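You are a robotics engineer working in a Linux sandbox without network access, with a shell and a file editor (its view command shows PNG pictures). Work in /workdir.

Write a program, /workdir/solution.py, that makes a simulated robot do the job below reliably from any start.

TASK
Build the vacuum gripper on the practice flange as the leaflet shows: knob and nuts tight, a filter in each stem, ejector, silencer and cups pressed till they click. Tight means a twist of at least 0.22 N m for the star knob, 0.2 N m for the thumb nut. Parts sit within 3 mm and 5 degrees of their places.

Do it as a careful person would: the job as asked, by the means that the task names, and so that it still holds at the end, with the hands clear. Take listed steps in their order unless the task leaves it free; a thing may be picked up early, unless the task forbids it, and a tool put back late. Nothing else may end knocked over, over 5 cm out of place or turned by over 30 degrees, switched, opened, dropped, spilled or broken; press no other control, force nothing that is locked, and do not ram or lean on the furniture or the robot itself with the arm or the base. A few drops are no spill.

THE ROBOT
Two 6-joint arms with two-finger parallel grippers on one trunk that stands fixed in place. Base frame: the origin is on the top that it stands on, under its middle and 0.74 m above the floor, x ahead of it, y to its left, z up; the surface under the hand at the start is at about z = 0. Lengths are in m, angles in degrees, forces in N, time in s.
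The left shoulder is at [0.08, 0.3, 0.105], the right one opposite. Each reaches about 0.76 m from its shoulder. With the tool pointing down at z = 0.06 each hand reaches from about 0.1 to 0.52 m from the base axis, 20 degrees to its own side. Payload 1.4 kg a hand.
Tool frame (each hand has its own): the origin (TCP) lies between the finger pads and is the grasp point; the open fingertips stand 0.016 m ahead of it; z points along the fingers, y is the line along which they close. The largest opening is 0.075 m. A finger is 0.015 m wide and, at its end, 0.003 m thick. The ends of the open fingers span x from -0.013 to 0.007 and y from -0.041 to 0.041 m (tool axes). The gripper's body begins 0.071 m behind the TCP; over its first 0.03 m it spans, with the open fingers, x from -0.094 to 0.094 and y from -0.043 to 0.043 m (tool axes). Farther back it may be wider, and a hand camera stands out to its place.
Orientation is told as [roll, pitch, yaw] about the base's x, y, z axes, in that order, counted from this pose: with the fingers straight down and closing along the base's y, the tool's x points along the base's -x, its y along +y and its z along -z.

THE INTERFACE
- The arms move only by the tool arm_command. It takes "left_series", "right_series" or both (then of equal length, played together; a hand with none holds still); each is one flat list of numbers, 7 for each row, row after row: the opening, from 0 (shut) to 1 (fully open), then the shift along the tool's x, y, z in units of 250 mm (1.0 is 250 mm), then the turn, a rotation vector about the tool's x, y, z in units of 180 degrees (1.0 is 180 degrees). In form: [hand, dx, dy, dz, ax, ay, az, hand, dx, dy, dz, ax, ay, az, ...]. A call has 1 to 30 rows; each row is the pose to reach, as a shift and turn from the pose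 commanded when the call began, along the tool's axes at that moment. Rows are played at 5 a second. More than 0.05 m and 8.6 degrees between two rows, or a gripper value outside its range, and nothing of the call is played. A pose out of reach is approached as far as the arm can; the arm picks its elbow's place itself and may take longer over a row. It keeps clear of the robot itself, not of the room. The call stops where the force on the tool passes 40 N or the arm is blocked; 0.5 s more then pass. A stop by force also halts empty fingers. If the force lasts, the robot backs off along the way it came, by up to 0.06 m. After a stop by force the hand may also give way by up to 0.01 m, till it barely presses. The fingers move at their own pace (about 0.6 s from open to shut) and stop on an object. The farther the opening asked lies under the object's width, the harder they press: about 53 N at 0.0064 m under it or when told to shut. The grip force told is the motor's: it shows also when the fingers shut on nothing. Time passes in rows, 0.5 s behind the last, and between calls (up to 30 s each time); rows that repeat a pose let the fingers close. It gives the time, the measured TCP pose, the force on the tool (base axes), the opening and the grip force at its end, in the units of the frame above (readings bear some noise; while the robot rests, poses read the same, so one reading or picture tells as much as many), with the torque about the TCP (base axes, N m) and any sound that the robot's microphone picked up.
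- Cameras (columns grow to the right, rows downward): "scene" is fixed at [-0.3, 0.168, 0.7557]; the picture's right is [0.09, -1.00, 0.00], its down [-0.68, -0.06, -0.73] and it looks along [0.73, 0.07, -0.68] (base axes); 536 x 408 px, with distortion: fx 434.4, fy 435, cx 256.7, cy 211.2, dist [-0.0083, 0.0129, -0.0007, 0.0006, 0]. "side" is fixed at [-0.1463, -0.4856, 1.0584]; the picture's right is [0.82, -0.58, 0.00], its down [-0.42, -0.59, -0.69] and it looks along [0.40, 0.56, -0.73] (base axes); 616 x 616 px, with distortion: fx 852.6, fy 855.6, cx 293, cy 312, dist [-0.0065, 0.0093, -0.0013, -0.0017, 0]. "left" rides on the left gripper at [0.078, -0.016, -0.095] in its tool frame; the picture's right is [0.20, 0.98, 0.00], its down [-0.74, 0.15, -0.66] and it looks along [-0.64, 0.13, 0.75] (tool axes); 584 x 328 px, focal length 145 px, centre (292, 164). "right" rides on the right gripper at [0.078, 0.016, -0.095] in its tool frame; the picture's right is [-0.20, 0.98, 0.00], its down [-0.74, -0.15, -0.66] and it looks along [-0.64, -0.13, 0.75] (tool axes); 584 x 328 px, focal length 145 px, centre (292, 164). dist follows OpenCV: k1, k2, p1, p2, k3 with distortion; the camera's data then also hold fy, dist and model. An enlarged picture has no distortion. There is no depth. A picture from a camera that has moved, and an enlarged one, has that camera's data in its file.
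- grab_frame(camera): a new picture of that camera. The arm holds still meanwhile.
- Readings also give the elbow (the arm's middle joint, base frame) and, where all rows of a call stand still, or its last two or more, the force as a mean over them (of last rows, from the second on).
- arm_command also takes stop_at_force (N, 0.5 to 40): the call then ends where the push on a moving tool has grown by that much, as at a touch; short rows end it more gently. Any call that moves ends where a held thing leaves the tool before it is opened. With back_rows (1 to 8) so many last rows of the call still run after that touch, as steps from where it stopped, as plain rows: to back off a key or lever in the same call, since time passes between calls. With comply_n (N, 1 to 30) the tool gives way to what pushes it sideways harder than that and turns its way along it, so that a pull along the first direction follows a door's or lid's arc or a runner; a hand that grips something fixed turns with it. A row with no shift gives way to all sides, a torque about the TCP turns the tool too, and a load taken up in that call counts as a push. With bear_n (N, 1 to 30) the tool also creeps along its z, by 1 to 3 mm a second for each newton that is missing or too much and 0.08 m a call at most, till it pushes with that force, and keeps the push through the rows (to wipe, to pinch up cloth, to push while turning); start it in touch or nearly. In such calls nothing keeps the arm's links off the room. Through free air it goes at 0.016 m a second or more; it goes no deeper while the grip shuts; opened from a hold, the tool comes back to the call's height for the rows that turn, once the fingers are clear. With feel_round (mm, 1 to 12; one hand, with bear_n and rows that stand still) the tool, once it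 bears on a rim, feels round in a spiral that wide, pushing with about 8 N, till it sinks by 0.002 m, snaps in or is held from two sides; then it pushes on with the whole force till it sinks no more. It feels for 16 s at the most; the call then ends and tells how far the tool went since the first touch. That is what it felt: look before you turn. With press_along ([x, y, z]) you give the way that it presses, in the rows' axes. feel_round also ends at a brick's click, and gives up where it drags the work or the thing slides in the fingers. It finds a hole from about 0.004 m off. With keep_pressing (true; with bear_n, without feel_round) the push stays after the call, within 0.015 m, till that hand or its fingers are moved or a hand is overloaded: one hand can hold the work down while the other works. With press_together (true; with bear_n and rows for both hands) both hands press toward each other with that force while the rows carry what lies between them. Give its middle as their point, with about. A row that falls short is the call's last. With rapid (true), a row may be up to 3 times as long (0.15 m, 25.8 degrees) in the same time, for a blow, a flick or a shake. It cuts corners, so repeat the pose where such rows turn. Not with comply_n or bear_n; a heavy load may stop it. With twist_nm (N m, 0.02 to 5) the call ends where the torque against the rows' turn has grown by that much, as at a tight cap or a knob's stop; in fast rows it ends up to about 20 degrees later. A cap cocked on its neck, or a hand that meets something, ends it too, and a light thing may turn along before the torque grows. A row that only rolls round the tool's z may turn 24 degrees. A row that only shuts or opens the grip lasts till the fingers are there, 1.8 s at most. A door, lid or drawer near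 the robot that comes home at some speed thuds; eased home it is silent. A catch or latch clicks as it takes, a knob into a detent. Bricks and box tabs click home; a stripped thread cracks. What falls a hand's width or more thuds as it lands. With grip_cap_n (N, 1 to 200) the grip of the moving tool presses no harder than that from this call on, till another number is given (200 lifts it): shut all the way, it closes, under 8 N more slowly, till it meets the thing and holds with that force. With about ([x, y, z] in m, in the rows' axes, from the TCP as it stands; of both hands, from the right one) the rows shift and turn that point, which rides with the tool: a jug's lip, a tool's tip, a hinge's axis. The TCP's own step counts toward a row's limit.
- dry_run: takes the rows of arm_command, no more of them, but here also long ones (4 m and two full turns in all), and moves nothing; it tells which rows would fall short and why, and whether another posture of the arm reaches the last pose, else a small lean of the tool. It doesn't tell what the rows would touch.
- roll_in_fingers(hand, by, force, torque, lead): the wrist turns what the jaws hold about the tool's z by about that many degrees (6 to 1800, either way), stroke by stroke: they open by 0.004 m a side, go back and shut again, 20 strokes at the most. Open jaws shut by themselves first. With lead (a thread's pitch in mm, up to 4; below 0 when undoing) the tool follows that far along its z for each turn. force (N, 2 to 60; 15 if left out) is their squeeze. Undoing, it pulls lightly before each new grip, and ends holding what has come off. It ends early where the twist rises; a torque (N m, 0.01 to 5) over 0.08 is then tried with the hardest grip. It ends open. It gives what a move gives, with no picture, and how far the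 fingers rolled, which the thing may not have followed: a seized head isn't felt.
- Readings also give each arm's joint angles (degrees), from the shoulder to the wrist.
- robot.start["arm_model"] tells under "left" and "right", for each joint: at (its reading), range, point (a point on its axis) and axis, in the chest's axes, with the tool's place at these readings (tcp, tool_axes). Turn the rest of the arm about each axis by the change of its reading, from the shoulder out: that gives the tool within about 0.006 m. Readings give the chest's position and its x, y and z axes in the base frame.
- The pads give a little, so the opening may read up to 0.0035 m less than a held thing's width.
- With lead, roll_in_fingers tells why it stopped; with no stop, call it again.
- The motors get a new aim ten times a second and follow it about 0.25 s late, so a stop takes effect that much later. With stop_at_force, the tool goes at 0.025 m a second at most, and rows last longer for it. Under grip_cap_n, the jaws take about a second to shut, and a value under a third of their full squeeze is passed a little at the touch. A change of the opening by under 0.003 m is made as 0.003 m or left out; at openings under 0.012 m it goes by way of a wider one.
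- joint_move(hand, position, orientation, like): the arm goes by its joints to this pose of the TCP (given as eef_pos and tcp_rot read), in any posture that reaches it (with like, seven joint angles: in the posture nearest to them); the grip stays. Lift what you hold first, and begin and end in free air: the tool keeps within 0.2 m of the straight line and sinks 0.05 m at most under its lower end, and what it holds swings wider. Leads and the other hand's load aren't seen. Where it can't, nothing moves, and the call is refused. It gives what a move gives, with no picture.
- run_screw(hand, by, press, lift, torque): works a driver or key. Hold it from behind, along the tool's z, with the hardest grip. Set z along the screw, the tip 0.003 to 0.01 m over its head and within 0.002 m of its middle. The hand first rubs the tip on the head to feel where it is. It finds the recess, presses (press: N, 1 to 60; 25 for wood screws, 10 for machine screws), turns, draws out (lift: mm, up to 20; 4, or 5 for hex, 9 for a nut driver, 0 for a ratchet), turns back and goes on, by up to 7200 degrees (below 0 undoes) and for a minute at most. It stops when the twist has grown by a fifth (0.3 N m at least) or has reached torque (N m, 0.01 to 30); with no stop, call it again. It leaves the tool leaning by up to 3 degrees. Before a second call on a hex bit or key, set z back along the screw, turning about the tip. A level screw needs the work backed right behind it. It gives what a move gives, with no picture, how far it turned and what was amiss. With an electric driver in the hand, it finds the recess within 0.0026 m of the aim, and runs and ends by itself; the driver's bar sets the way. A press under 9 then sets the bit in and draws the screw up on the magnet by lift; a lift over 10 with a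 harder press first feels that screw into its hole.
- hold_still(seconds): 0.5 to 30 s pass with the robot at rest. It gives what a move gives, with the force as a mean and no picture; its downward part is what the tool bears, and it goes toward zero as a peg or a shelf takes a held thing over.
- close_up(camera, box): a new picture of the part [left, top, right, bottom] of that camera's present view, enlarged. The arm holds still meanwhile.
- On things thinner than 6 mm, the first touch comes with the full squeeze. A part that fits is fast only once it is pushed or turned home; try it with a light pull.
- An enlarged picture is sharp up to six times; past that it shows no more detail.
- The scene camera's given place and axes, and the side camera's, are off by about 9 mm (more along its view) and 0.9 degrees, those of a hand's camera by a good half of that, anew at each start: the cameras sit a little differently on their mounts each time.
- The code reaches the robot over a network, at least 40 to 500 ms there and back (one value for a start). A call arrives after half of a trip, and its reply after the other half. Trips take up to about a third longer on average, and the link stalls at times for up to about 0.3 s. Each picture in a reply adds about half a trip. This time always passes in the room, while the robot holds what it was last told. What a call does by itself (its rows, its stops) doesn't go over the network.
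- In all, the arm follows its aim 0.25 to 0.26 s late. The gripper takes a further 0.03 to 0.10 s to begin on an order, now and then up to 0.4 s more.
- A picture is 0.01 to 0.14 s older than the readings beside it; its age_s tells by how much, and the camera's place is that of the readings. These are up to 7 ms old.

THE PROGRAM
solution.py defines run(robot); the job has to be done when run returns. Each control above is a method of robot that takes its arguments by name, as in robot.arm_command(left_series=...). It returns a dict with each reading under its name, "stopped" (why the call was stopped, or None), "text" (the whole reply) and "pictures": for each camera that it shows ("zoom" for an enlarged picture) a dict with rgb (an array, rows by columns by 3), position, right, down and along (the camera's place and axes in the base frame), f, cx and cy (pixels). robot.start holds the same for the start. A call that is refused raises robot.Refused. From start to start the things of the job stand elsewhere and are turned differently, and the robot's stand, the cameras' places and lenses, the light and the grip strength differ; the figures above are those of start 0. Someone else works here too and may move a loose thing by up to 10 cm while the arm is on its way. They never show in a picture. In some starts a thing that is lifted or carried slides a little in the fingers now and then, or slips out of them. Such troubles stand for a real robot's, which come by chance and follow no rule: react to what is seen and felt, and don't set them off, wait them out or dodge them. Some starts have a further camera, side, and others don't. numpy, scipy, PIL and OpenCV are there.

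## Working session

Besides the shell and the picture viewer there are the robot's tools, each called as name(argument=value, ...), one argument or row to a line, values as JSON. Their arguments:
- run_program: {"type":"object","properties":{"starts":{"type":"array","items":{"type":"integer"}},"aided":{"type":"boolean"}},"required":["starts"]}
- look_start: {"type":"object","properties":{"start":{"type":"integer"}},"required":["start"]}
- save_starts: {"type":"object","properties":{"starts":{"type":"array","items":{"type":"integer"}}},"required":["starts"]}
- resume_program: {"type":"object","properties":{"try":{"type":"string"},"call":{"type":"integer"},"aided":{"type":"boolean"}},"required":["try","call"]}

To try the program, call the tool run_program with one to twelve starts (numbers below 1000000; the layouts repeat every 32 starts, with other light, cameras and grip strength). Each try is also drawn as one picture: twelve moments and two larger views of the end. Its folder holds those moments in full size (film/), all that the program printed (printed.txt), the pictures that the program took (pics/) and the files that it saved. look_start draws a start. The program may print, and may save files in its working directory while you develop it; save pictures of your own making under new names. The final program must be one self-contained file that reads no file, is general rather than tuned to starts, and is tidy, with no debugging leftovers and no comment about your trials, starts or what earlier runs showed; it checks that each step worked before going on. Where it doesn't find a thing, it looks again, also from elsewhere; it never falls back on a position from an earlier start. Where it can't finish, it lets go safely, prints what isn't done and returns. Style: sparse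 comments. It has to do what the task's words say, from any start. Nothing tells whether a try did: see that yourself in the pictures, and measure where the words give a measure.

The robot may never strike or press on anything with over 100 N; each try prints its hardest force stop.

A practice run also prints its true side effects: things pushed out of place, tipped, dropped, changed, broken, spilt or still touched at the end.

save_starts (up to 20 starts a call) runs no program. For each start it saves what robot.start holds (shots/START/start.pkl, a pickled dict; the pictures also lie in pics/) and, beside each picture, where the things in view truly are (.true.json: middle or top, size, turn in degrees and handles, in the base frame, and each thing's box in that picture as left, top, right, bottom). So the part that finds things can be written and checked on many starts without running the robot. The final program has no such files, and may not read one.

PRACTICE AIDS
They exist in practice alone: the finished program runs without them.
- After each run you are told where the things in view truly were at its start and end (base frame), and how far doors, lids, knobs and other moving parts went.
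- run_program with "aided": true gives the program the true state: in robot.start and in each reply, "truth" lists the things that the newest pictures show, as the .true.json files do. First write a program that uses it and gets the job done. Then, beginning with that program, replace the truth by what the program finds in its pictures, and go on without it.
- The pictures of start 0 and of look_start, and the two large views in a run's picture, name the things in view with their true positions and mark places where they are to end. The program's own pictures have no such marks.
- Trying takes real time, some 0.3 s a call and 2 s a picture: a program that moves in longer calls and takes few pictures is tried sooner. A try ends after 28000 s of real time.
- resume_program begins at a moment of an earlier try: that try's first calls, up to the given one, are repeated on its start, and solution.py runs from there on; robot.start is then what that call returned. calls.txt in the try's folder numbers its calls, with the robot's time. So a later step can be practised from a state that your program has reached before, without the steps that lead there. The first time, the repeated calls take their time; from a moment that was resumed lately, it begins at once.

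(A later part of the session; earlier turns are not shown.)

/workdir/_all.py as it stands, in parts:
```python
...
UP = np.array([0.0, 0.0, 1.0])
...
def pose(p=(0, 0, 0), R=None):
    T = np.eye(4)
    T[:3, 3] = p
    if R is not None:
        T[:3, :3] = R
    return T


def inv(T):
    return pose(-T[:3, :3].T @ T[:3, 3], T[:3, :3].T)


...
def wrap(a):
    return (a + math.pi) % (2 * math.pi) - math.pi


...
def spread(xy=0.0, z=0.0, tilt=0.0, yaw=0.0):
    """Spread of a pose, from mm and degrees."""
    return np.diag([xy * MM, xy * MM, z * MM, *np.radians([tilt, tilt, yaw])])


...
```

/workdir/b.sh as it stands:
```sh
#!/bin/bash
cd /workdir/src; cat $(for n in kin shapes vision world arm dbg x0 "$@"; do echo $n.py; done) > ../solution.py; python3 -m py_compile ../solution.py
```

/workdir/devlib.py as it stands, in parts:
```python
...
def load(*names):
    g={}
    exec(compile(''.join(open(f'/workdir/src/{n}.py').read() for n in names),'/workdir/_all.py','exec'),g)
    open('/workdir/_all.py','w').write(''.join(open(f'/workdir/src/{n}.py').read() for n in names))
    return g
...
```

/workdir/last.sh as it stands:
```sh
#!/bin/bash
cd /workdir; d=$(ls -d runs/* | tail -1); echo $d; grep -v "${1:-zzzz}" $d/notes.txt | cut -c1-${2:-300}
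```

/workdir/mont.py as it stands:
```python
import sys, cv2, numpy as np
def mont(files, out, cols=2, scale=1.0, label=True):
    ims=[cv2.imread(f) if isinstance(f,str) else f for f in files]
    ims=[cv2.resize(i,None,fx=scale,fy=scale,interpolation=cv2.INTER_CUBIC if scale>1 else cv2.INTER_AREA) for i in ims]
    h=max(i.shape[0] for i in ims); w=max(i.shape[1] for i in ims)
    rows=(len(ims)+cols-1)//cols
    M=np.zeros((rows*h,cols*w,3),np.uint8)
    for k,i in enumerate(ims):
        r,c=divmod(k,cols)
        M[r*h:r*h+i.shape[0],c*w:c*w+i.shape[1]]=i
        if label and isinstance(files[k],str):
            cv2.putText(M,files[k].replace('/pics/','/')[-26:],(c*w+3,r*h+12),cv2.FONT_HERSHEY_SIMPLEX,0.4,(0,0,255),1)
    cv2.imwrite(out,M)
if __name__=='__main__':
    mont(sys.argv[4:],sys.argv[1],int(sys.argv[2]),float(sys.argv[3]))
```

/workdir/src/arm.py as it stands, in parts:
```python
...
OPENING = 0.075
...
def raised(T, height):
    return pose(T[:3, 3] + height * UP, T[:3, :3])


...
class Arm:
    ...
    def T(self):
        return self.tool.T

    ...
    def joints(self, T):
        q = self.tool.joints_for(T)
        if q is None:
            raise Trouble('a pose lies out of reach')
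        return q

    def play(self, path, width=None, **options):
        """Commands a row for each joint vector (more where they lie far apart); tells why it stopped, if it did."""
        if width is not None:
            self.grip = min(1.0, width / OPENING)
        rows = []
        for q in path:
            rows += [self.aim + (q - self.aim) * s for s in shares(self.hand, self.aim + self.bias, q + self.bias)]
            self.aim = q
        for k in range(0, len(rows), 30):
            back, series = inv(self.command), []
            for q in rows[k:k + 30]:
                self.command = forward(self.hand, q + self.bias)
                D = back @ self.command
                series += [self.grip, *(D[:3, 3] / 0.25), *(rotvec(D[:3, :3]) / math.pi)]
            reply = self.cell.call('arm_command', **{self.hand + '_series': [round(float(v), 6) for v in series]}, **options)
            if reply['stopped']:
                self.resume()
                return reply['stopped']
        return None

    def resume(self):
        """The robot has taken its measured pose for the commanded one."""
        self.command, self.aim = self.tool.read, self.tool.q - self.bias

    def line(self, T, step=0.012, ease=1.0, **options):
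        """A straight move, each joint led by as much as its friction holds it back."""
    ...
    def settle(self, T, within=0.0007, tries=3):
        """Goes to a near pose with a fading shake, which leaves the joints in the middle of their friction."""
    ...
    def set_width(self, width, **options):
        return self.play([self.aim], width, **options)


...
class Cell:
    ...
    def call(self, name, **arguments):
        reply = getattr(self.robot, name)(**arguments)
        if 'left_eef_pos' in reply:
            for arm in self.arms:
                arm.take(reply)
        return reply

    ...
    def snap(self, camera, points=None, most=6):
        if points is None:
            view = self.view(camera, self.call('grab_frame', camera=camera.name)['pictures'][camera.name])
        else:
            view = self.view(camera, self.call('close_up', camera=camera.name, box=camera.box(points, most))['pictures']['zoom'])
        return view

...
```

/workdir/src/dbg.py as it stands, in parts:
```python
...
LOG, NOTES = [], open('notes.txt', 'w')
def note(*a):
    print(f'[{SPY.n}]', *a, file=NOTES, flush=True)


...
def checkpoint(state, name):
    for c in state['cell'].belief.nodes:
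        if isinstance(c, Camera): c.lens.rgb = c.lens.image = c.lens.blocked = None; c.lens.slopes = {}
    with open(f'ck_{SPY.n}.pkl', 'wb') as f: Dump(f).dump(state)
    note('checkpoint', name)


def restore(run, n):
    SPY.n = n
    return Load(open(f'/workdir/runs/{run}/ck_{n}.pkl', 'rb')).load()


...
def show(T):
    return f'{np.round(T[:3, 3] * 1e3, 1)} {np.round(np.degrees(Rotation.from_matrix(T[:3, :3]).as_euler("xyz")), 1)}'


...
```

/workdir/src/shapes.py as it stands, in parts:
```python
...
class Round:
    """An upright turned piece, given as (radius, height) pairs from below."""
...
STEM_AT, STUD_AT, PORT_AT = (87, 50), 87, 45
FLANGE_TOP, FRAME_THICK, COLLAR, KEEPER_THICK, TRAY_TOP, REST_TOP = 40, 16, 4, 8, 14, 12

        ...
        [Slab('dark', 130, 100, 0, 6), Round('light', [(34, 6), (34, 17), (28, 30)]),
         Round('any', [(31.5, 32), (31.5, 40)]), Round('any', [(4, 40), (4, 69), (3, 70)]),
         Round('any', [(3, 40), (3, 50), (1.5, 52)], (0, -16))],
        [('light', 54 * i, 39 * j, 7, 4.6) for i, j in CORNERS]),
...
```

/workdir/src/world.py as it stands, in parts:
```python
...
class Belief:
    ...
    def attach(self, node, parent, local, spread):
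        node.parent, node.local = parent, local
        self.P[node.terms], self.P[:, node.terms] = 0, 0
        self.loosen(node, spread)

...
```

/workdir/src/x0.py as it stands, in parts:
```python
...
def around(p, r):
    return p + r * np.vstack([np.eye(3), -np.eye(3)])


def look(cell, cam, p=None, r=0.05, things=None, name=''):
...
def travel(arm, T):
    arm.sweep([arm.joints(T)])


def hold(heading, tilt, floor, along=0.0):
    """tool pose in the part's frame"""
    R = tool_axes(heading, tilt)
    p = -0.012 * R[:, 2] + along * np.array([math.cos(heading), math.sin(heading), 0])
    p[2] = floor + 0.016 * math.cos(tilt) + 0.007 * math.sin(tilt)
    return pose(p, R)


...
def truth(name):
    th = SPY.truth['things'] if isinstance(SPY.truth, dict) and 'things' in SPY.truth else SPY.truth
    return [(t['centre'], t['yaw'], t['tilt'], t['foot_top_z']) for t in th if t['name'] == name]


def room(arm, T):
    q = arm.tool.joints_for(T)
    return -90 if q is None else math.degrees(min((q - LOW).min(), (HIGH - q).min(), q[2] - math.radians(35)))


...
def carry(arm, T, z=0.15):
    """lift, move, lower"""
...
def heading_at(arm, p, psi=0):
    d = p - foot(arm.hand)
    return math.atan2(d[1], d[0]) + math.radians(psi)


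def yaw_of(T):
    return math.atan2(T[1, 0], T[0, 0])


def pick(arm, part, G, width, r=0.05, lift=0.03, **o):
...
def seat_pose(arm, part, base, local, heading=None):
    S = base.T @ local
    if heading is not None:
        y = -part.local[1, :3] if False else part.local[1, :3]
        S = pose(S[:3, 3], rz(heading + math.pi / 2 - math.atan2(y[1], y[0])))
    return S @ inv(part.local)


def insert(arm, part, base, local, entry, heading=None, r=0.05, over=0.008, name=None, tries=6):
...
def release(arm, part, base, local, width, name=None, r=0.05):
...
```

View /workdir/v/a.png

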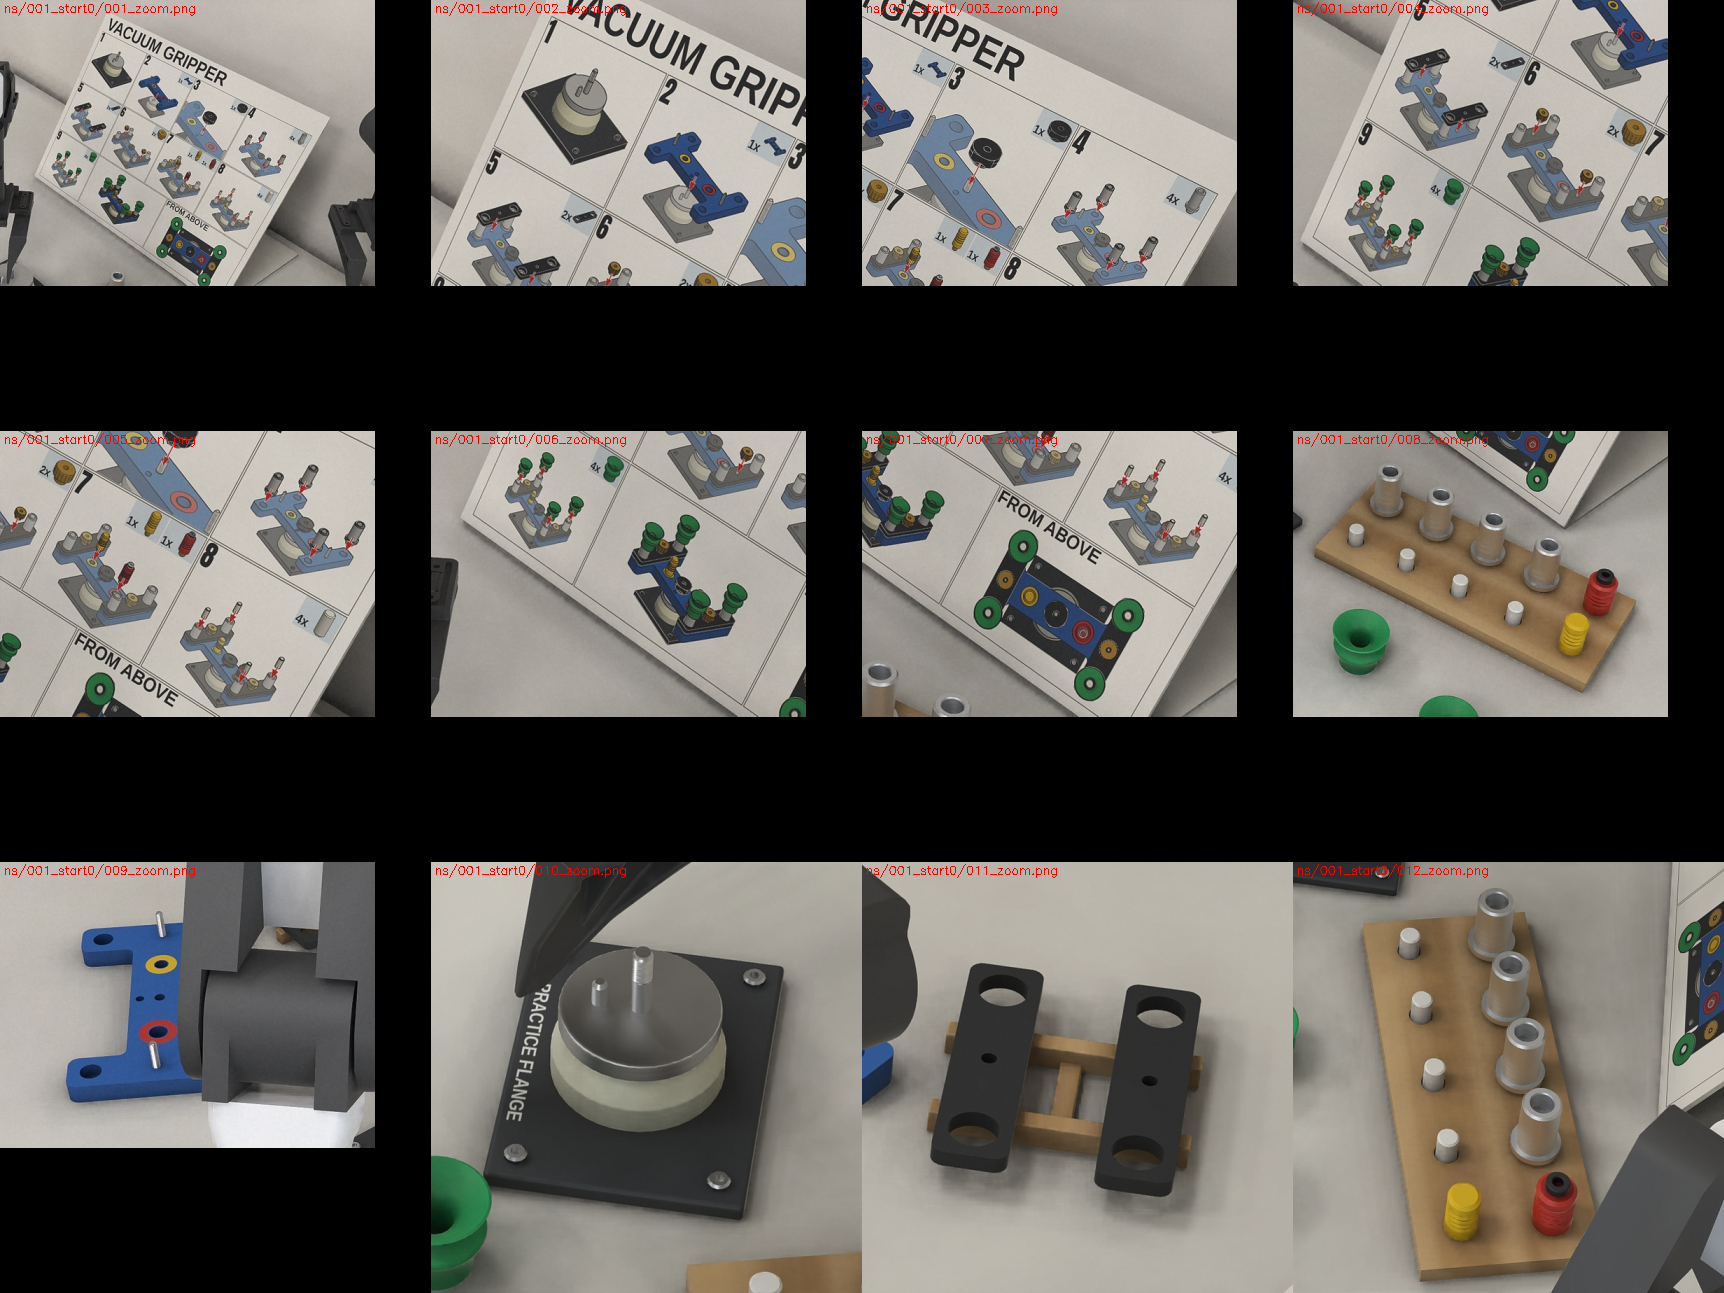

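```bash
cd /workdir && python3 - <<'E'
import re
s=open('src/shapes.py').read()
s=s.replace("FLANGE_TOP, FRAME_THICK, COLLAR, KEEPER_THICK, TRAY_TOP, REST_TOP = 40,","FLANGE_TOP, FRAME_THICK, COLLAR, KEEPER_THICK, TRAY_TOP, REST_TOP = 42,")
s=s.replace("Round('any', [(31.5, 32), (31.5, 40)]), Round('any', [(4, 40), (4, 69), (3, 70)]),","Round('any', [(31.5, 34), (31.5, 42)]), Round('any', [(4, 42), (4, 71), (3, 72)]),")
s=s.replace("Round('any', [(3, 40), (3, 50), (1.5, 52)], (0, -16))","Round('any', [(3, 42), (3, 52), (1.5, 54)], (0, -16))")
open('src/shapes.py','w').write(s)
s=open('src/arm.py').read()
s=s.replace("""            if reply['stopped']:
                self.resume()
                return reply['stopped']
""","""            stopped = reply['stopped'] or reply.get(self.hand + ' hand out of reach, approached as far as the arm can')
            if stopped:
                self.resume()
                return stopped
""")
open('src/arm.py','w').write(s)
E
cat >> src/x0.py <<'E'


def brief(r):
    return [l for l in r['text'].split('\n') if not l.startswith(('left_', 'right_', 'chest', 'clock', 'truth', 'left joints', 'right joints'))]
E
cat > src/e2.py <<'E'


def main(robot):
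    W = restore('019_start0', 46); cell = W['cell']; L = cell.arms[0]; cam = L.camera
    fr, fl, kn = W['frame'], W['flange'], W['knob']
    pick(L, kn, hold(heading_at(L, kn.p, -70) - yaw_of(kn.T), 0, 0.003), 0.055, 0.04)
    checkpoint(W, 'knob held')
    G = lambda h: pose([0, 0, h]) @ seat_pose(L, kn, fr, pose([0, 0, 0.016]), heading_at(L, fr.p, -45))
    rel = lambda: inv(fr.T @ pose([0, 0, 0.016])) @ kn.T
    carry(L, G(0.04)); look(cell, cam, kn.p, 0.09)
    L.line(G(0.022)); L.settle(G(0.02), 0.001, 1); look(cell, cam, kn.p, 0.05)
    for c in cell.fixed: look(cell, c, kn.p, 0.06)
    L.settle(G(0.019), 0.0007, 2); note(show(rel()))
    checkpoint(W, 'knob over')
    for h in (0.014, 0.010, 0.006, 0.002):
        L.line(G(h), 0.002); note('push %.0f' % (h * 1e3), show(rel()), L.force, L.torque, truth('star knob'))
    look(cell, cam, kn.p, 0.05); note(show(rel()), truth('star knob'))
    checkpoint(W, 'knob on')
    for k in range(3):
        r = cell.call('roll_in_fingers', hand='left', by=720, force=15, torque=0.3, lead=1.25)
        note(r['clock'], brief(r), show(rel()), L.force, L.torque, L.width)
        v = cell.snap(cell.fixed[0], around(kn.p, 0.06)); note(truth('star knob'))
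E
./b.sh e2
```

```text
(no output)
```

resume_program(
  try="019_start0",
  call=46,
  aided=true,
)

```text
start 0: the program ran to its end; ended at 291 s after 33 calls; force stops 0; side effects: none; picture: runs/020_start0/film.png
truly, at the start (base frame, m): gripper frame middle [0.612, 0.511, 0.02], turned -167.0 degrees; cup stem middle [0.458, 0.109, 0.029], turned -120.0 degrees; filter middle [0.414, 0.134, 0.016], turned -120.0 degrees; cup stem middle [0.434, 0.067, 0.029], turned -120.0 degrees; filter middle [0.39, 0.092, 0.016], turned -120.0 degrees; cup stem middle [0.41, 0.026, 0.029], turned -120.0 degrees; filter middle [0.367, 0.05, 0.016], turned -120.0 degrees; cup stem middle [0.386, -0.016, 0.029], turned -120.0 degrees; filter middle [0.343, 0.009, 0.016], turned -120.0 degrees; keeper plate middle [0.754, 0.437, 0.016], turned -47.0 degrees; keeper plate middle [0.803, 0.384, 0.016], turned -47.0 degrees; star knob middle [0.214, 0.264, 0.008], turned -124.0 degrees; suction cup middle [0.334, 0.231, 0.018], turned -146.0 degrees; suction cup middle [0.301, 0.128, 0.018], turned -155.0 degrees; suction cup middle [0.226, 0.064, 0.018], turned -155.0 degrees; suction cup middle [0.169, -0.046, 0.018], turned -143.0 degrees
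truly, at the end (base frame, m): gripper frame middle [0.451, 0.26, 0.062], turned -135.0 degrees; cup stem middle [0.458, 0.109, 0.029], turned -120.0 degrees; filter middle [0.414, 0.134, 0.016], turned -120.0 degrees; cup stem middle [0.434, 0.067, 0.029], turned -120.0 degrees; filter middle [0.39, 0.092, 0.016], turned -120.0 degrees; cup stem middle [0.41, 0.026, 0.029], turned -120.0 degrees; filter middle [0.367, 0.05, 0.016], turned -120.0 degrees; cup stem middle [0.386, -0.016, 0.029], turned -120.0 degrees; filter middle [0.343, 0.009, 0.016], turned -120.0 degrees; keeper plate middle [0.754, 0.437, 0.016], turned -47.0 degrees; keeper plate middle [0.803, 0.384, 0.016], turned -47.0 degrees; star knob middle [0.451, 0.26, 0.068], turned 38.0 degrees; suction cup middle [0.334, 0.231, 0.018], turned -146.0 degrees; suction cup middle [0.301, 0.128, 0.018], turned -155.0 degrees; suction cup middle [0.226, 0.064, 0.018], turned -155.0 degrees; suction cup middle [0.169, -0.046, 0.018], turned -143.0 degrees
calls 79 real 143
```

```bash
cd /workdir && ./last.sh zzz 500
```

```text
runs/020_start0
[48] look  left [('knob', 0.77, 113), ('nut', 0.62, 69), ('cup', 0.97, 32)] x2 22.8
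[50] look  left [('knob', 0.78, 113), ('nut', 0.23, 30)] x2 14.2
[54] look  left [('knob', 0.75, 115), ('nut', 0.16, 19)] x2 0.2
[54] gap [-2.62  0.61 -1.61] [-0.8 -0.2  0.4]
[55] grabbed knob width 0.0342 force 53.3 [-0.5 -0.  20.5] [180.   -0.2 180. ]
[56] look  left [('knob', 0.71, 83), ('nut', 0.0, 22)] x2 1.9
[57] lifted [ 0.1 -0.2 -1.2] 0.0342
[59] look  left [('knob', 0.58, 83), ('nut', 0.62, 92), ('cup', 0.9, 21)] x2 3.7
[59] [ 0.6  0.3 20.8] [179.7  -0.5 180. ]
[59] checkpoint knob held
[61] look  left [('frame', 0.91, 500), ('flange', 0.83, 199), ('knob', 0.68, 84), ('cup', 0.0, 1), ('cup', 0.9, 49)] x2 13.2
[64] look  left [('frame', 0.95, 282), ('flange', 1.0, 11), ('knob', 0.64, 81), ('stem', 0.89, 37), ('filter', 0.0, 0)] x2 8.7
[65] look  side [('frame', 0.92, 415), ('flange', 0.72, 261), ('knob', 0.02, 52)] x2 4.0
[66] look  scene [('frame', 0.46, 500), ('flange', 0.21, 169), ('knob', 0.03, 76), ('filter', 0.0, 0)] x2 1.4
[68] [-0.7 -0.7 16.7] [-0.1  0.6 84.1]
[68] checkpoint knob over
[69] push 14 [ 0.8  0.2 13.2] [-0.1  0.2 84. ] [0.4 0.6 1.6] [-0.02  0.02  0.04] [([0.451, 0.26, 0.081], -93.0, 1, [0.073, 0.089])]
[70] push 10 [-0.1 -1.7  8.5] [-0.2  0.5 84.2] [-3.4  0.2 -2. ] [-0.01 -0.03 -0.04] [([0.45, 0.26, 0.077], -93.0, 1, [0.068, 0.085])]
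[71] push 6 [1.2 0.2 6.7] [-0.2  0.3 84.1] [ 1.3  0.4 -0.2] [-0.05  0.01  0.03] [([0.451, 0.26, 0.075], -93.0, 1, [0.066, 0.083])]
[72] push 2 [0.5 0.1 5.3] [-0.1  0.1 84.2] [ 0.  -0.2  1.7] [ 0.   -0.03 -0.01] [([0.451, 0.26, 0.074], -93.0, 0, [0.065, 0.082])]
[73] look  left [('frame', 0.97, 259), ('flange', 0.86, 36), ('knob', 0.63, 83), ('stem', 1.0, 24)] x2 3.2
[73] [0.5 0.9 5.7] [-0.2 -0.  84.2] [([0.451, 0.26, 0.074], -93.0, 0, [0.065, 0.082])]
[73] checkpoint knob on
[74] 175.0 ['fingers rolled: 230.0', 'strokes: 4'] [ 0.9 -1.5  5.9] [-0.2 -0.5 37.1] [ 0.1  1.1 -0.9] [-0.05  0.01  0.02] 0.0745
[75] [([0.451, 0.26, 0.073], 39.0, 0, [0.065, 0.081])]
[76] 233.4 ['fingers rolled: 720.0', 'strokes: 5'] [-3.5 -3.7  2.3] [ 0.2 -0.3 37.5] [ 0.  -0.9 -0.5] [-0.02  0.02 -0.03] 0.0536
[77] [([0.451, 0.26, 0.07], 38.0, 0, [0.062, 0.078])]
[78] 290.3 ['fingers rolled: 720.0', 'strokes: 5'] [-3.4 -4.5 -2.5] [-0.3 -0.1 38.1] [ 0.1 -0.1  0.3] [-0.02  0.03  0.  ] 0.0526
[79] [([0.451, 0.26, 0.068], 38.0, 0, [0.06, 0.076])]
```

```bash
cd /workdir && tail -8 runs/020_start0/texts.txt | cut -c1-600; python3 - <<'E'
import pickle
L=pickle.load(open('runs/020_start0/log.pkl','rb'))
for n,name,a,r in L:
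    if n in (74,):
        print(r['text'][:2500])
E
rm -f v/*.png; python3 mont.py v/a.png 3 0.6 runs/020_start0/fits/00{54,56,64,65,73}_0.jpg $(ls runs/020_start0/pics/*zoom.png | tail -1)
```

```text
72 100.7 arm_command {} None left joints allow a turn about the tool's z of: [70.0, -160.0]
73 None close_up {'camera': 'left', 'box': [222, 103, 369, 185]} None 3.97 times; it has an f, cx and cy of its own
74 175.0 roll_in_fingers {'hand': 'left', 'by': 720, 'force': 15, 'torque': 0.3, 'lead': 1.25} None fingers rolled: 230.0 | strokes: 4
75 None close_up {'camera': 'side', 'box': [276, 257, 379, 359]} None 5.98 times; it has an f, cx and cy of its own
76 233.4 roll_in_fingers {'hand': 'left', 'by': 720, 'force': 15, 'torque': 0.3, 'lead': 1.25} None fingers rolled: 720.0 | strokes: 5
77 None close_up {'camera': 'side', 'box': [275, 256, 378, 359]} None 5.98 times; it has an f, cx and cy of its own
78 290.3 roll_in_fingers {'hand': 'left', 'by': 720, 'force': 15, 'torque': 0.3, 'lead': 1.25} None fingers rolled: 720.0 | strokes: 5
79 None close_up {'camera': 'side', 'box': [275, 258, 377, 361]} None 6.00 times; it has an f, cx and cy of its own
clock: 175.0
left_eef_pos: [0.4519, 0.2545, 0.0913]
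left_tcp_rot: [4.7, -1.6, -98.0]
left_wrist_force: [0.1, 1.1, -0.9]
left_mean force: [0.58, -0.53, 0.5]
left_wrist_torque: [-0.05, 0.01, 0.02]
left_gripper_width: 0.0745
left_gripper_force: 0.0
left_joint angles: [12.5, 23.2, 0.0, 84.2, 67.7, 88.8, -85.4]
left_elbow: [0.1809, 0.273, 0.3481]
right_eef_pos: [0.3874, -0.221, 0.1188]
right_tcp_rot: [-0.2, 2.1, -0.1]
right_wrist_force: [0.3, 0.3, -0.2]
right_mean force: [0.05, -0.07, -0.19]
right_wrist_torque: [0.02, 0.01, 0.01]
right_gripper_width: 0.0749
right_gripper_force: 0.0
right_joint angles: [11.9, 26.2, 0.0, 74.0, 81.9, 89.8, 12.0]
right_elbow: [0.194, -0.2719, 0.3419]
chest position: [-0.0002, -0.0001, 0.105]
chest axes: [[1.0, 0.0, 0.0], [0.0, 1.0, 0.0], [0.0, 0.0, 1.0]]
fingers rolled: 230.0
strokes: 4
```

View /workdir/v/a.png

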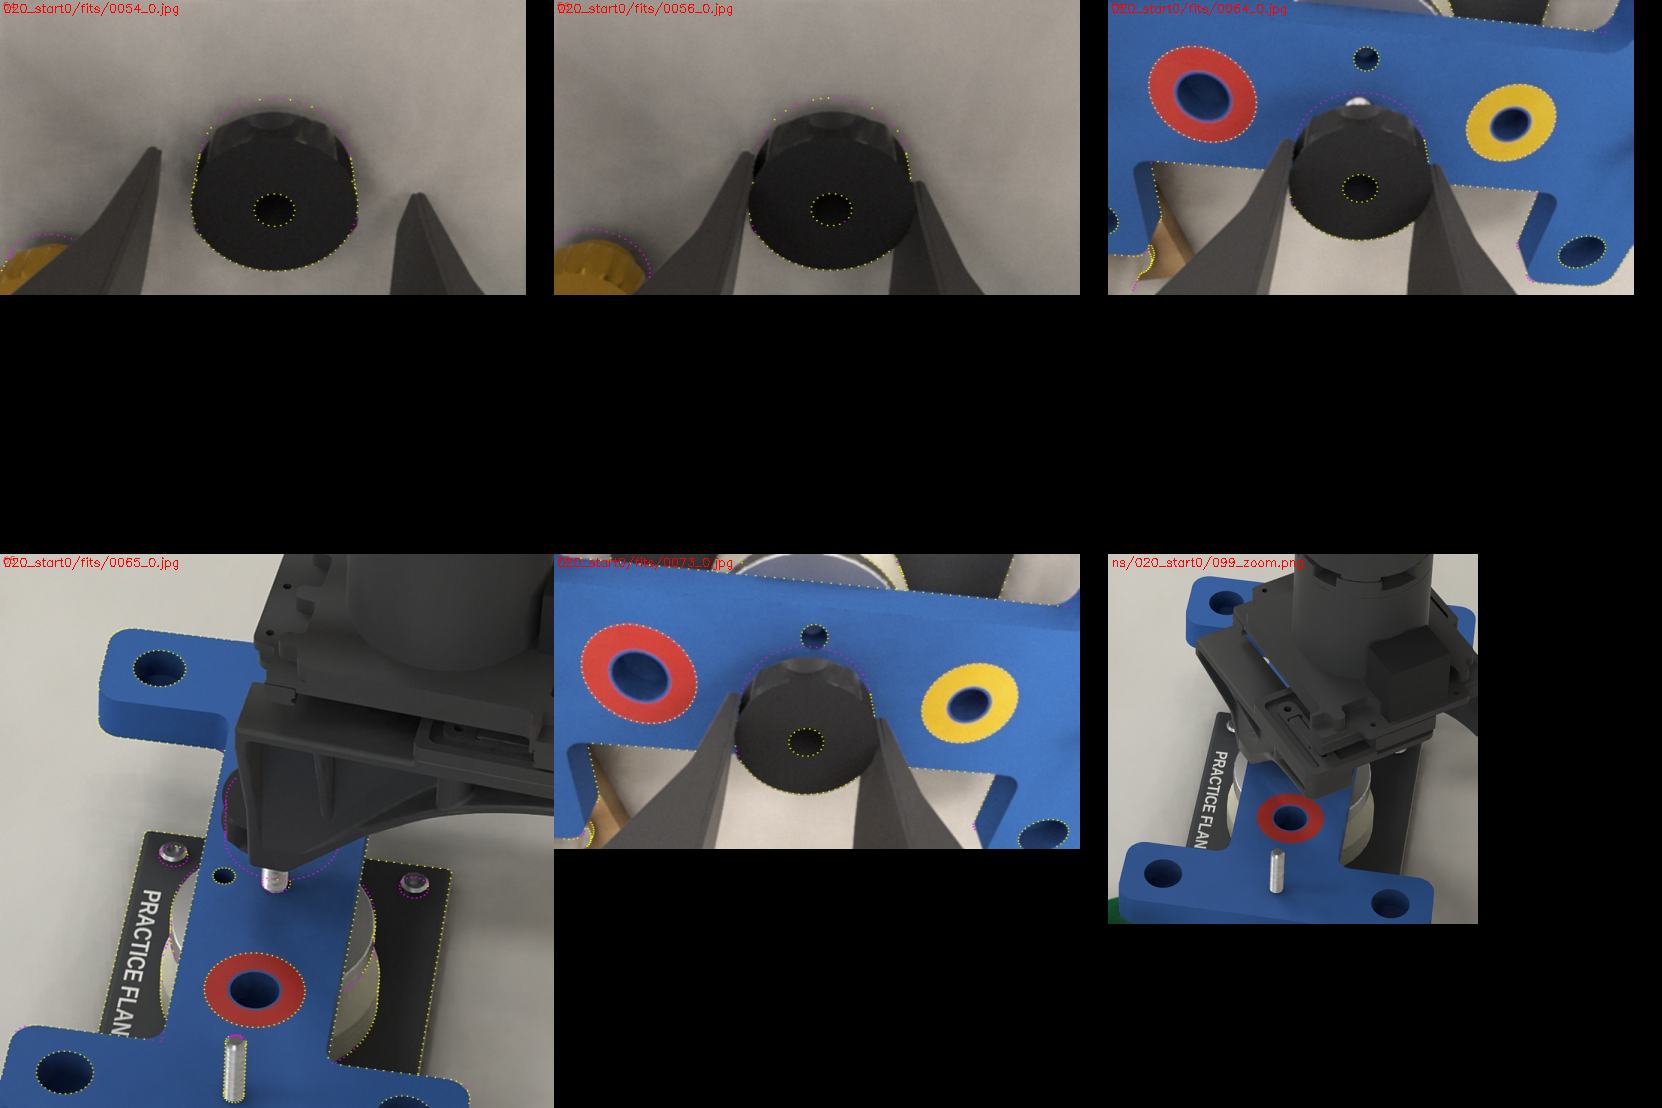

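```bash
cd /workdir && cat > src/e2.py <<'E'


def main(robot):
    W = restore('020_start0', 73); SPY.n = 79; cell = W['cell']; L = cell.arms[0]; cam = L.camera
    fr, fl, kn = W['frame'], W['flange'], W['knob']
    cell.belief.attach(kn, fr, pose([0, 0, 0.018]), spread(0.3, 1, 0.3)); L.held = None
    rel = lambda: inv(fr.T @ pose([0, 0, 0.016])) @ L.T
    cell.call('hold_still', seconds=0.5)
    checkpoint(W, 'knob nearly')
    for k in range(3):
        r = cell.call('roll_in_fingers', hand='left', by=720, force=15, torque=0.35, lead=1.25)
        note(r['clock'], r['stopped'], brief(r), show(rel()), L.force, L.torque, L.width)
        v = cell.snap(cam, around(kn.p, 0.05)); note(truth('star knob'))
        checkpoint(W, 'knob rolled')
E
./b.sh e2
```

```text
(no output)
```

resume_program(
  try="020_start0",
  call=79,
  aided=true,
)

```text
start 0: the program ran to its end; ended at 414 s after 7 calls; force stops 0; side effects: none; picture: runs/021_start0/film.png
truly, at the start (base frame, m): gripper frame middle [0.612, 0.511, 0.02], turned -167.0 degrees; cup stem middle [0.458, 0.109, 0.029], turned -120.0 degrees; filter middle [0.414, 0.134, 0.016], turned -120.0 degrees; cup stem middle [0.434, 0.067, 0.029], turned -120.0 degrees; filter middle [0.39, 0.092, 0.016], turned -120.0 degrees; cup stem middle [0.41, 0.026, 0.029], turned -120.0 degrees; filter middle [0.367, 0.05, 0.016], turned -120.0 degrees; cup stem middle [0.386, -0.016, 0.029], turned -120.0 degrees; filter middle [0.343, 0.009, 0.016], turned -120.0 degrees; keeper plate middle [0.754, 0.437, 0.016], turned -47.0 degrees; keeper plate middle [0.803, 0.384, 0.016], turned -47.0 degrees; star knob middle [0.214, 0.264, 0.008], turned -124.0 degrees; suction cup middle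 [0.334, 0.231, 0.018], turned -146.0 degrees; suction cup middle [0.301, 0.128, 0.018], turned -155.0 degrees; suction cup middle [0.226, 0.064, 0.018], turned -155.0 degrees; suction cup middle [0.169, -0.046, 0.018], turned -143.0 degrees
truly, at the end (base frame, m): gripper frame middle [0.451, 0.26, 0.062], turned -135.0 degrees; cup stem middle [0.458, 0.109, 0.029], turned -120.0 degrees; filter middle [0.414, 0.134, 0.016], turned -120.0 degrees; cup stem middle [0.434, 0.067, 0.029], turned -120.0 degrees; filter middle [0.39, 0.092, 0.016], turned -120.0 degrees; cup stem middle [0.41, 0.026, 0.029], turned -120.0 degrees; filter middle [0.367, 0.05, 0.016], turned -120.0 degrees; cup stem middle [0.386, -0.016, 0.029], turned -120.0 degrees; filter middle [0.343, 0.009, 0.016], turned -120.0 degrees; keeper plate middle [0.754, 0.437, 0.016], turned -47.0 degrees; keeper plate middle [0.803, 0.384, 0.016], turned -47.0 degrees; star knob middle [0.451, 0.26, 0.066], turned -119.0 degrees; suction cup middle [0.334, 0.231, 0.018], turned -146.0 degrees; suction cup middle [0.301, 0.128, 0.018], turned -155.0 degrees; suction cup middle [0.226, 0.064, 0.018], turned -155.0 degrees; suction cup middle [0.169, -0.046, 0.018], turned -143.0 degrees
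calls 86 real 90
```

```bash
cd /workdir && ./last.sh zzz 700; cat runs/021*/printed.txt | tail; tail -5 runs/021*/calls.txt
```

```text
runs/021_start0
[80] checkpoint knob nearly
[81] 345.3 the twist at the wrist rose to the torque asked for ['fingers rolled: 507.0', 'strokes: 5', 'stopped: the twist at the wrist rose to the torque asked for'] [ 2.6  0.  17.7] [ 179.7    0.5 -113.5] [-0.1  0.6  0.8] [ 0.01  0.   -0.02] 0.0529
[82] [([0.451, 0.26, 0.066], -114.0, 0, [0.058, 0.074])]
[82] checkpoint knob rolled
[83] 392.0 the twist at the wrist rose to the torque asked for ['fingers rolled: 115.0', 'strokes: 3', 'stopped: the twist at the wrist rose to the torque asked for'] [ 0.3 -0.8 13.6] [177.8  -1.6   1.8] [-0.3  0.1  0.3] [ 0.03  0.01 -0.03] 0.0749
[84] [([0.451, 0.26, 0.066], -117.0, 0, [0.058, 0.074])]
[84] checkpoint knob rolled
[85] 414.1 the twist at the wrist rose to the torque asked for ['fingers rolled: 107.0', 'strokes: 3', 'stopped: the twist at the wrist rose to the torque asked for'] [ 3.5 -3.7 15.3] [179.8  -2.5 -58.3] [-1.2  0.3 -0.1] [ 0.   -0.01 -0.02] 0.0533
[86] [([0.451, 0.26, 0.066], -119.0, 0, [0.058, 0.074])]
[86] checkpoint knob rolled
calls 86 real 90
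82 345.4 s close_up
83 392.0 s roll_in_fingers
84 392.1 s close_up
85 414.1 s roll_in_fingers
86 414.2 s close_up
```

```bash
cd /workdir && cat >> src/x0.py <<'E'


def twist_of(arm, p):
    return float((arm.torque + np.cross(arm.T[:3, 3] - p, arm.force))[2])
E
cat > src/e2.py <<'E'


def main(robot):
    W = restore('021_start0', 82); cell = W['cell']; L = cell.arms[0]; cam = L.camera
    fr, fl, kn = W['frame'], W['flange'], W['knob']
    cell.belief.attach(kn, fr, pose([0, 0, 0.016]), spread(0.3, 1, 0.3)); L.held = None
    L.resume(); L.grip = 0.055 / OPENING
    L.line(raised(L.T, 0.03))
    G = lambda psi: pose(kn.p) @ hold(heading_at(L, kn.p, psi), math.radians(15), 0.004)
    travel(L, raised(G(40), 0.03)); look(cell, cam, kn.p, 0.07, [fr])
    L.line(G(40)); L.settle(G(40), 0.001, 2); look(cell, cam, kn.p, 0.07, [fr])
    checkpoint(W, 'at tight knob')
    L.set_width(0)
    for psi in list(range(36, -21, -4)):
        s = L.play([L.joints(G(psi))] * 2)
        r = LOG[-1][3]
        note(psi, s, 'heading %.1f' % math.degrees(wrap(yaw_of(L.T) - math.pi - heading_at(L, kn.p))), 'twist %.2f' % twist_of(L, kn.p), L.force, L.torque, L.width, brief(r))
        if psi % 8 == 0:
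            cell.snap(cam, around(kn.p, 0.05)); note(truth('star knob'))
E
./b.sh e2
```

```text
(no output)
```

resume_program(
  try="021_start0",
  call=82,
  aided=true,
)

```text
start 0: the program ran to its end; ended at 378 s after 30 calls; force stops 0; side effects: vg knob is still touched; picture: runs/022_start0/film.png
truly, at the start (base frame, m): gripper frame middle [0.612, 0.511, 0.02], turned -167.0 degrees; cup stem middle [0.458, 0.109, 0.029], turned -120.0 degrees; filter middle [0.414, 0.134, 0.016], turned -120.0 degrees; cup stem middle [0.434, 0.067, 0.029], turned -120.0 degrees; filter middle [0.39, 0.092, 0.016], turned -120.0 degrees; cup stem middle [0.41, 0.026, 0.029], turned -120.0 degrees; filter middle [0.367, 0.05, 0.016], turned -120.0 degrees; cup stem middle [0.386, -0.016, 0.029], turned -120.0 degrees; filter middle [0.343, 0.009, 0.016], turned -120.0 degrees; keeper plate middle [0.754, 0.437, 0.016], turned -47.0 degrees; keeper plate middle [0.803, 0.384, 0.016], turned -47.0 degrees; star knob middle [0.214, 0.264, 0.008], turned -124.0 degrees; suction cup middle [0.334, 0.231, 0.018], turned -146.0 degrees; suction cup middle [0.301, 0.128, 0.018], turned -155.0 degrees; suction cup middle [0.226, 0.064, 0.018], turned -155.0 degrees; suction cup middle [0.169, -0.046, 0.018], turned -143.0 degrees
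truly, at the end (base frame, m): gripper frame middle [0.451, 0.26, 0.062], turned -135.0 degrees; cup stem middle [0.458, 0.109, 0.029], turned -120.0 degrees; filter middle [0.414, 0.134, 0.016], turned -120.0 degrees; cup stem middle [0.434, 0.067, 0.029], turned -120.0 degrees; filter middle [0.39, 0.092, 0.016], turned -120.0 degrees; cup stem middle [0.41, 0.026, 0.029], turned -120.0 degrees; filter middle [0.367, 0.05, 0.016], turned -120.0 degrees; cup stem middle [0.386, -0.016, 0.029], turned -120.0 degrees; filter middle [0.343, 0.009, 0.016], turned -120.0 degrees; keeper plate middle [0.754, 0.437, 0.016], turned -47.0 degrees; keeper plate middle [0.803, 0.384, 0.016], turned -47.0 degrees; star knob middle [0.451, 0.26, 0.066], turned -147.0 degrees; suction cup middle [0.334, 0.231, 0.018], turned -146.0 degrees; suction cup middle [0.301, 0.128, 0.018], turned -155.0 degrees; suction cup middle [0.226, 0.064, 0.018], turned -155.0 degrees; suction cup middle [0.169, -0.046, 0.018], turned -143.0 degrees
calls 112 real 26
```

```bash
cd /workdir && ./last.sh zzz 300
```

```text
runs/022_start0
[85] look  left [('frame', 0.94, 303)] x2 7.3
[89] look  left [('frame', 0.9, 289)] x2 2.2
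[89] checkpoint at tight knob
[91] 36 None heading 38.4 twist 0.32 [ 1.  -3.1  1.9] [0.35 0.28 0.31] 0.0349 []
[92] 32 None heading 34.9 twist 0.31 [ 2.6 -0.2  1.4] [-0.09  0.1   0.3 ] 0.0346 []
[93] [([0.451, 0.26, 0.066], -119.0, 0, [0.058, 0.074])]
[94] 28 None heading 31.6 twist 0.45 [ 0.9 -1.5  0.7] [0.19 0.01 0.44] 0.0346 []
[95] 24 None heading 28.3 twist 0.57 [ 0.3 -1.4  0.9] [0.29 0.21 0.57] 0.0346 []
[96] [([0.451, 0.26, 0.066], -126.0, 0, [0.058, 0.074])]
[97] 20 None heading 24.6 twist 0.65 [ 0.1 -1.3 -1.1] [-0.05 -0.03  0.65] 0.0346 []
[98] 16 None heading 21.3 twist 0.71 [ 0.8 -2.3  0.7] [0.15 0.07 0.7 ] 0.0346 []
[99] [([0.451, 0.26, 0.066], -132.0, 0, [0.058, 0.074])]
[100] 12 None heading 16.6 twist 0.60 [ 1.2 -0.8  0.5] [0.06 0.06 0.6 ] 0.0346 []
[101] 8 None heading 11.2 twist 0.35 [-0.4 -1.3 -0.6] [-0.04 -0.03  0.35] 0.0338 []
[102] [([0.451, 0.26, 0.066], -133.0, 0, [0.058, 0.074])]
[103] 4 None heading 8.2 twist 0.52 [ 1.2 -1.9  1.1] [0.14 0.15 0.52] 0.0338 []
[104] 0 None heading 5.6 twist 0.79 [ 0.7 -0.4 -0.1] [ 0.04 -0.01  0.79] 0.0338 []
[105] [([0.451, 0.26, 0.066], -135.0, 0, [0.058, 0.074])]
[106] -4 None heading 2.2 twist 0.87 [ 0.1 -1.5  0.1] [ 0.16 -0.1   0.87] 0.0338 []
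[107] -8 None heading -1.3 twist 0.95 [-0.1 -1.1 -0.5] [-0.04  0.04  0.95] 0.0338 []
[108] [([0.451, 0.26, 0.066], -140.0, 0, [0.058, 0.074])]
[109] -12 None heading -4.9 twist 0.99 [-0.4 -2.1  0.1] [0.05 0.07 0.99] 0.0338 []
[110] -16 None heading -8.4 twist 0.96 [-1.  -2.7 -0.4] [ 0.4  -0.14  0.96] 0.0338 []
[111] [([0.451, 0.26, 0.066], -145.0, 0, [0.058, 0.074])]
[112] -20 None heading -12.3 twist 1.11 [ 0.6 -3.1  0.3] [0.07 0.07 1.11] 0.0342 []
```

```bash
cd /workdir && cat >> src/x0.py <<'E'


def tilt_for(arm, places, floor, psi=0, least=10):
    for t in range(least, 55, 3):
        if all(room(arm, pose(p + h * UP) @ hold(heading_at(arm, p, psi), math.radians(t), floor)) > 3 for p in places for h in (0, 0.04)): return math.radians(t)


def move_round(W, part, base, local, entry, floor, width, name, over=0.004, psi0=0, psi1=0, least=10, **o):
    L = W['cell'].arms[0]
    dest = (base.T @ local)[:3, 3]
    t = tilt_for(L, [part.p, dest], floor, psi1, least); note('tilt', math.degrees(t))
    pick(L, part, hold(heading_at(L, part.p, psi0) - yaw_of(part.T), t, floor), width, 0.04, **o)
    checkpoint(W, 'held')
    insert(L, part, base, local, entry, heading_at(L, dest, psi1), 0.045, over, name)
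    release(L, part, base, local, width, name, 0.04)
    checkpoint(W, 'placed')
E
python3 - <<'E'
s=open('/workdir/src/x0.py').read()
s=s.replace("return [(t['centre'], t['yaw'], t['tilt'], t['foot_top_z']) for t in th if t['name'] == name]","return [(t['centre'], t['yaw'], t['tilt'], t['foot_top_z']) for t in th if t['name'] == name and t['centre'][2] > 0.05]")
open('/workdir/src/x0.py','w').write(s)
E
cat > src/e2.py <<'E'


def main(robot):
    W = restore('022_start0', 89); SPY.n = 112; cell = W['cell']; L = cell.arms[0]; cam = L.camera
    fr, fl, kn = W['frame'], W['flange'], W['knob']
    cell.call('hold_still', seconds=0.5); L.resume(); L.set_width(0.055); L.resume(); L.line(raised(L.T, 0.04))
    for k, (i, j) in enumerate([(-1, -1), (-1, 1), (1, 1), (1, -1)]):
        move_round(W, W[f'stem{k}'], fr, pose([i * 0.087, j * 0.05, 0.016]), 0.010, 0.016, 0.038, 'cup stem')
E
./b.sh e2
```

```text
(no output)
```

resume_program(
  try="022_start0",
  call=112,
  aided=true,
)

```text
start 0: the program ran to its end; ended at 552 s after 117 calls; force stops 0; side effects: none; picture: runs/023_start0/film.png
truly, at the start (base frame, m): gripper frame middle [0.612, 0.511, 0.02], turned -167.0 degrees; cup stem middle [0.458, 0.109, 0.029], turned -120.0 degrees; filter middle [0.414, 0.134, 0.016], turned -120.0 degrees; cup stem middle [0.434, 0.067, 0.029], turned -120.0 degrees; filter middle [0.39, 0.092, 0.016], turned -120.0 degrees; cup stem middle [0.41, 0.026, 0.029], turned -120.0 degrees; filter middle [0.367, 0.05, 0.016], turned -120.0 degrees; cup stem middle [0.386, -0.016, 0.029], turned -120.0 degrees; filter middle [0.343, 0.009, 0.016], turned -120.0 degrees; keeper plate middle [0.754, 0.437, 0.016], turned -47.0 degrees; keeper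 plate middle [0.803, 0.384, 0.016], turned -47.0 degrees; star knob middle [0.214, 0.264, 0.008], turned -124.0 degrees; suction cup middle [0.334, 0.231, 0.018], turned -146.0 degrees; suction cup middle [0.301, 0.128, 0.018], turned -155.0 degrees; suction cup middle [0.226, 0.064, 0.018], turned -155.0 degrees; suction cup middle [0.169, -0.046, 0.018], turned -143.0 degrees
truly, at the end (base frame, m): gripper frame middle [0.451, 0.26, 0.062], turned -135.0 degrees; cup stem middle [0.478, 0.357, 0.073], turned -86.0 degrees; filter middle [0.414, 0.134, 0.016], turned -120.0 degrees; cup stem middle [0.548, 0.286, 0.073], turned -89.0 degrees; filter middle [0.39, 0.092, 0.016], turned -120.0 degrees; cup stem middle [0.426, 0.163, 0.073], turned -102.0 degrees; filter middle [0.367, 0.05, 0.016], turned -120.0 degrees; cup stem middle [0.355, 0.234, 0.073], turned -88.0 degrees; filter middle [0.343, 0.009, 0.016], turned -120.0 degrees; keeper plate middle [0.754, 0.437, 0.016], turned -47.0 degrees; keeper plate middle [0.803, 0.384, 0.016], turned -47.0 degrees; star knob middle [0.451, 0.26, 0.066], turned -148.0 degrees; suction cup middle [0.334, 0.231, 0.018], turned -146.0 degrees; suction cup middle [0.301, 0.128, 0.018], turned -155.0 degrees; suction cup middle [0.226, 0.064, 0.018], turned -155.0 degrees; suction cup middle [0.169, -0.046, 0.018], turned -143.0 degrees
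calls 229 real 130
```

```bash
cd /workdir && ./last.sh "look" 260
```

```text
runs/023_start0
[115] tilt 10.0
[123] gap [-1.66  0.99 -1.11] [-0.9  1.5 -0.5]
[124] grabbed stem width 0.0209 force 53.3 [ 4.9 -0.  33.6] [180. -10. 180.]
[126] lifted [ 1.  -0.8 -0.7] 0.0209
[128] [ 5.7  0.1 33.6] [-179.7  -10.1 -180. ]
[128] checkpoint held
[136] try [-1.4 -0.2 14.7] [  0.3   0.1 142.6] -> [0.1 0.1 0.1] [  0.2   0.3 142.5] [1.  0.1 1. ]
[137] push -6 [-0.3 -0.7 -0.6] [  0.2  -0.6 142.6] [ 0.  -0.6  3.9] [-0.04  0.03  0.02]
[138] [-0.6 -0.5 -0.3] [  0.2  -0.6 142.7] [([0.478, 0.357, 0.073], -86.0, 1, [0.048, 0.098])]
[142] released [ 0.2 -0.2  0.7] [ 0.  -0.1 -0. ] [([0.478, 0.357, 0.073], -86.0, 0, [0.048, 0.098])]
[142] checkpoint placed
[142] tilt 19.0
[150] gap [ 0.6   0.01 -0.89] [-0.3  0.1 -0.5]
[151] grabbed stem width 0.0209 force 53.1 [ 6.3 -0.  34.3] [180.  -19.1 180. ]
[153] lifted [ 0.7  0.  -0.5] 0.0209
[155] [ 7.4  0.2 34.2] [-179.8  -19.4  180. ]
[155] checkpoint held
[163] try [-0.9 -0.9 15. ] [  0.1   0.2 133.4] -> [-0.5  1.1  9.3] [  0.2  -0.6 133.3] [ 0.9 -0.3  4.1]
[169] try [ 1.6 -1.7 17.6] [  0.1  -0.  133.5] -> [ 0.8 -0.4 -0.3] [  0.1   0.5 133.5] [-0.2  0.   1.3]
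[170] push -6 [ 0.2 -0.7 -0.2] [  0.1  -0.1 133.4] [ 0.3 -1.1  2.2] [0.02 0.06 0.  ]
[171] [-0.  -0.4  0.1] [ -0.   -0.1 133.4] [([0.478, 0.357, 0.073], -86.0, 0, [0.048, 0.098]), ([0.549, 0.286, 0.073], -89.0, 1, [0.048, 0.098])]
[175] released [ 0.1 -0.2  0.4] [-0.3 -0.3 -0. ] [([0.478, 0.357, 0.073], -86.0, 0, [0.048, 0.098]), ([0.548, 0.286, 0.073], -89.0, 0, [0.048, 0.098])]
[175] checkpoint placed
[175] tilt 10.0
[183] gap [-2.17  0.09 -1.34] [ 1.3 -0.1  0.2]
[184] grabbed stem width 0.0209 force 53.0 [ 4.8 -0.  34.1] [180.  -10.3 180. ]
[186] lifted [-0.6  0.2 -0.1] 0.0209
[188] [ 5.7 -0.5 33.2] [ 178.9  -10.1 -180. ]
[188] checkpoint held
[196] try [-0.8  0.  14.1] [  0.2   0.1 114.4] -> [ 0.6 -0.1 -0.2] [ -0.1   0.3 114.3] [ 1.  -1.   0.3]
[197] push -6 [ 0.3 -0.1 -0.7] [ -0.1   0.3 114.4] [ 0.3 -0.7  4.3] [0.05 0.03 0.  ]
[198] [-0.1  0.4  0.1] [ -0.1   0.2 114.4] [([0.478, 0.357, 0.073], -86.0, 0, [0.048, 0.098]), ([0.548, 0.286, 0.073], -89.0, 0, [0.048, 0.098]), ([0.426, 0.163, 0.073], -102.0, 0, [0.048, 0.098])]
[202] released [-0.   0.1  0.7] [-0.1 -0.1  0. ] [([0.478, 0.357, 0.073], -86.0, 0, [0.048, 0.098]), ([0.548, 0.286, 0.073], -89.0, 0, [0.048, 0.098]), ([0.426, 0.163, 0.073], -102.0, 0, [0.048, 0.098])]
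[202] checkpoint placed
[202] tilt 10.0
[210] gap [-0.08  1.52 -1.67] [ 0.5 -0.3  0.8]
[211] grabbed stem width 0.0205 force 53.5 [ 4.6  0.  34.1] [180.  -10.6 180. ]
[213] lifted [-0.4 -0.4 -0.6] 0.0205
[215] [ 5.6  0.5 33.5] [-179.2  -10.4 -180. ]
[215] checkpoint held
[223] try [-0.2 -0.2 14.6] [  0.1   0.2 122.6] -> [ 0.2 -0.5  0.2] [  0.1   0.1 122.1] [1.1 0.6 1.3]
[224] push -6 [ 0.1 -0.7 -0.1] [  0.1  -0.1 122.2] [-0.2  0.6  6. ] [0.04 0.16 0.  ]
[225] [-0.2  0.1 -0. ] [ -0.2  -0.1 122.3] [([0.478, 0.357, 0.073], -86.0, 0, [0.048, 0.098]), ([0.548, 0.286, 0.073], -89.0, 0, [0.048, 0.098]), ([0.426, 0.163, 0.073], -102.0, 0, [0.048, 0.098]), ([0.355, 0.234, 0.073], -88.0, 0, [0.048, 0.098])]
[229] released [ 0.1 -0.4  1.1] [ 0.1 -0.2 -0. ] [([0.478, 0.357, 0.073], -86.0, 0, [0.048, 0.098]), ([0.548, 0.286, 0.073], -89.0, 0, [0.048, 0.098]), ([0.426, 0.163, 0.073], -102.0, 0, [0.048, 0.098]), ([0.355, 0.234, 0.073], -88.0, 0, [0.048, 0.098])]
[229] checkpoint placed
```

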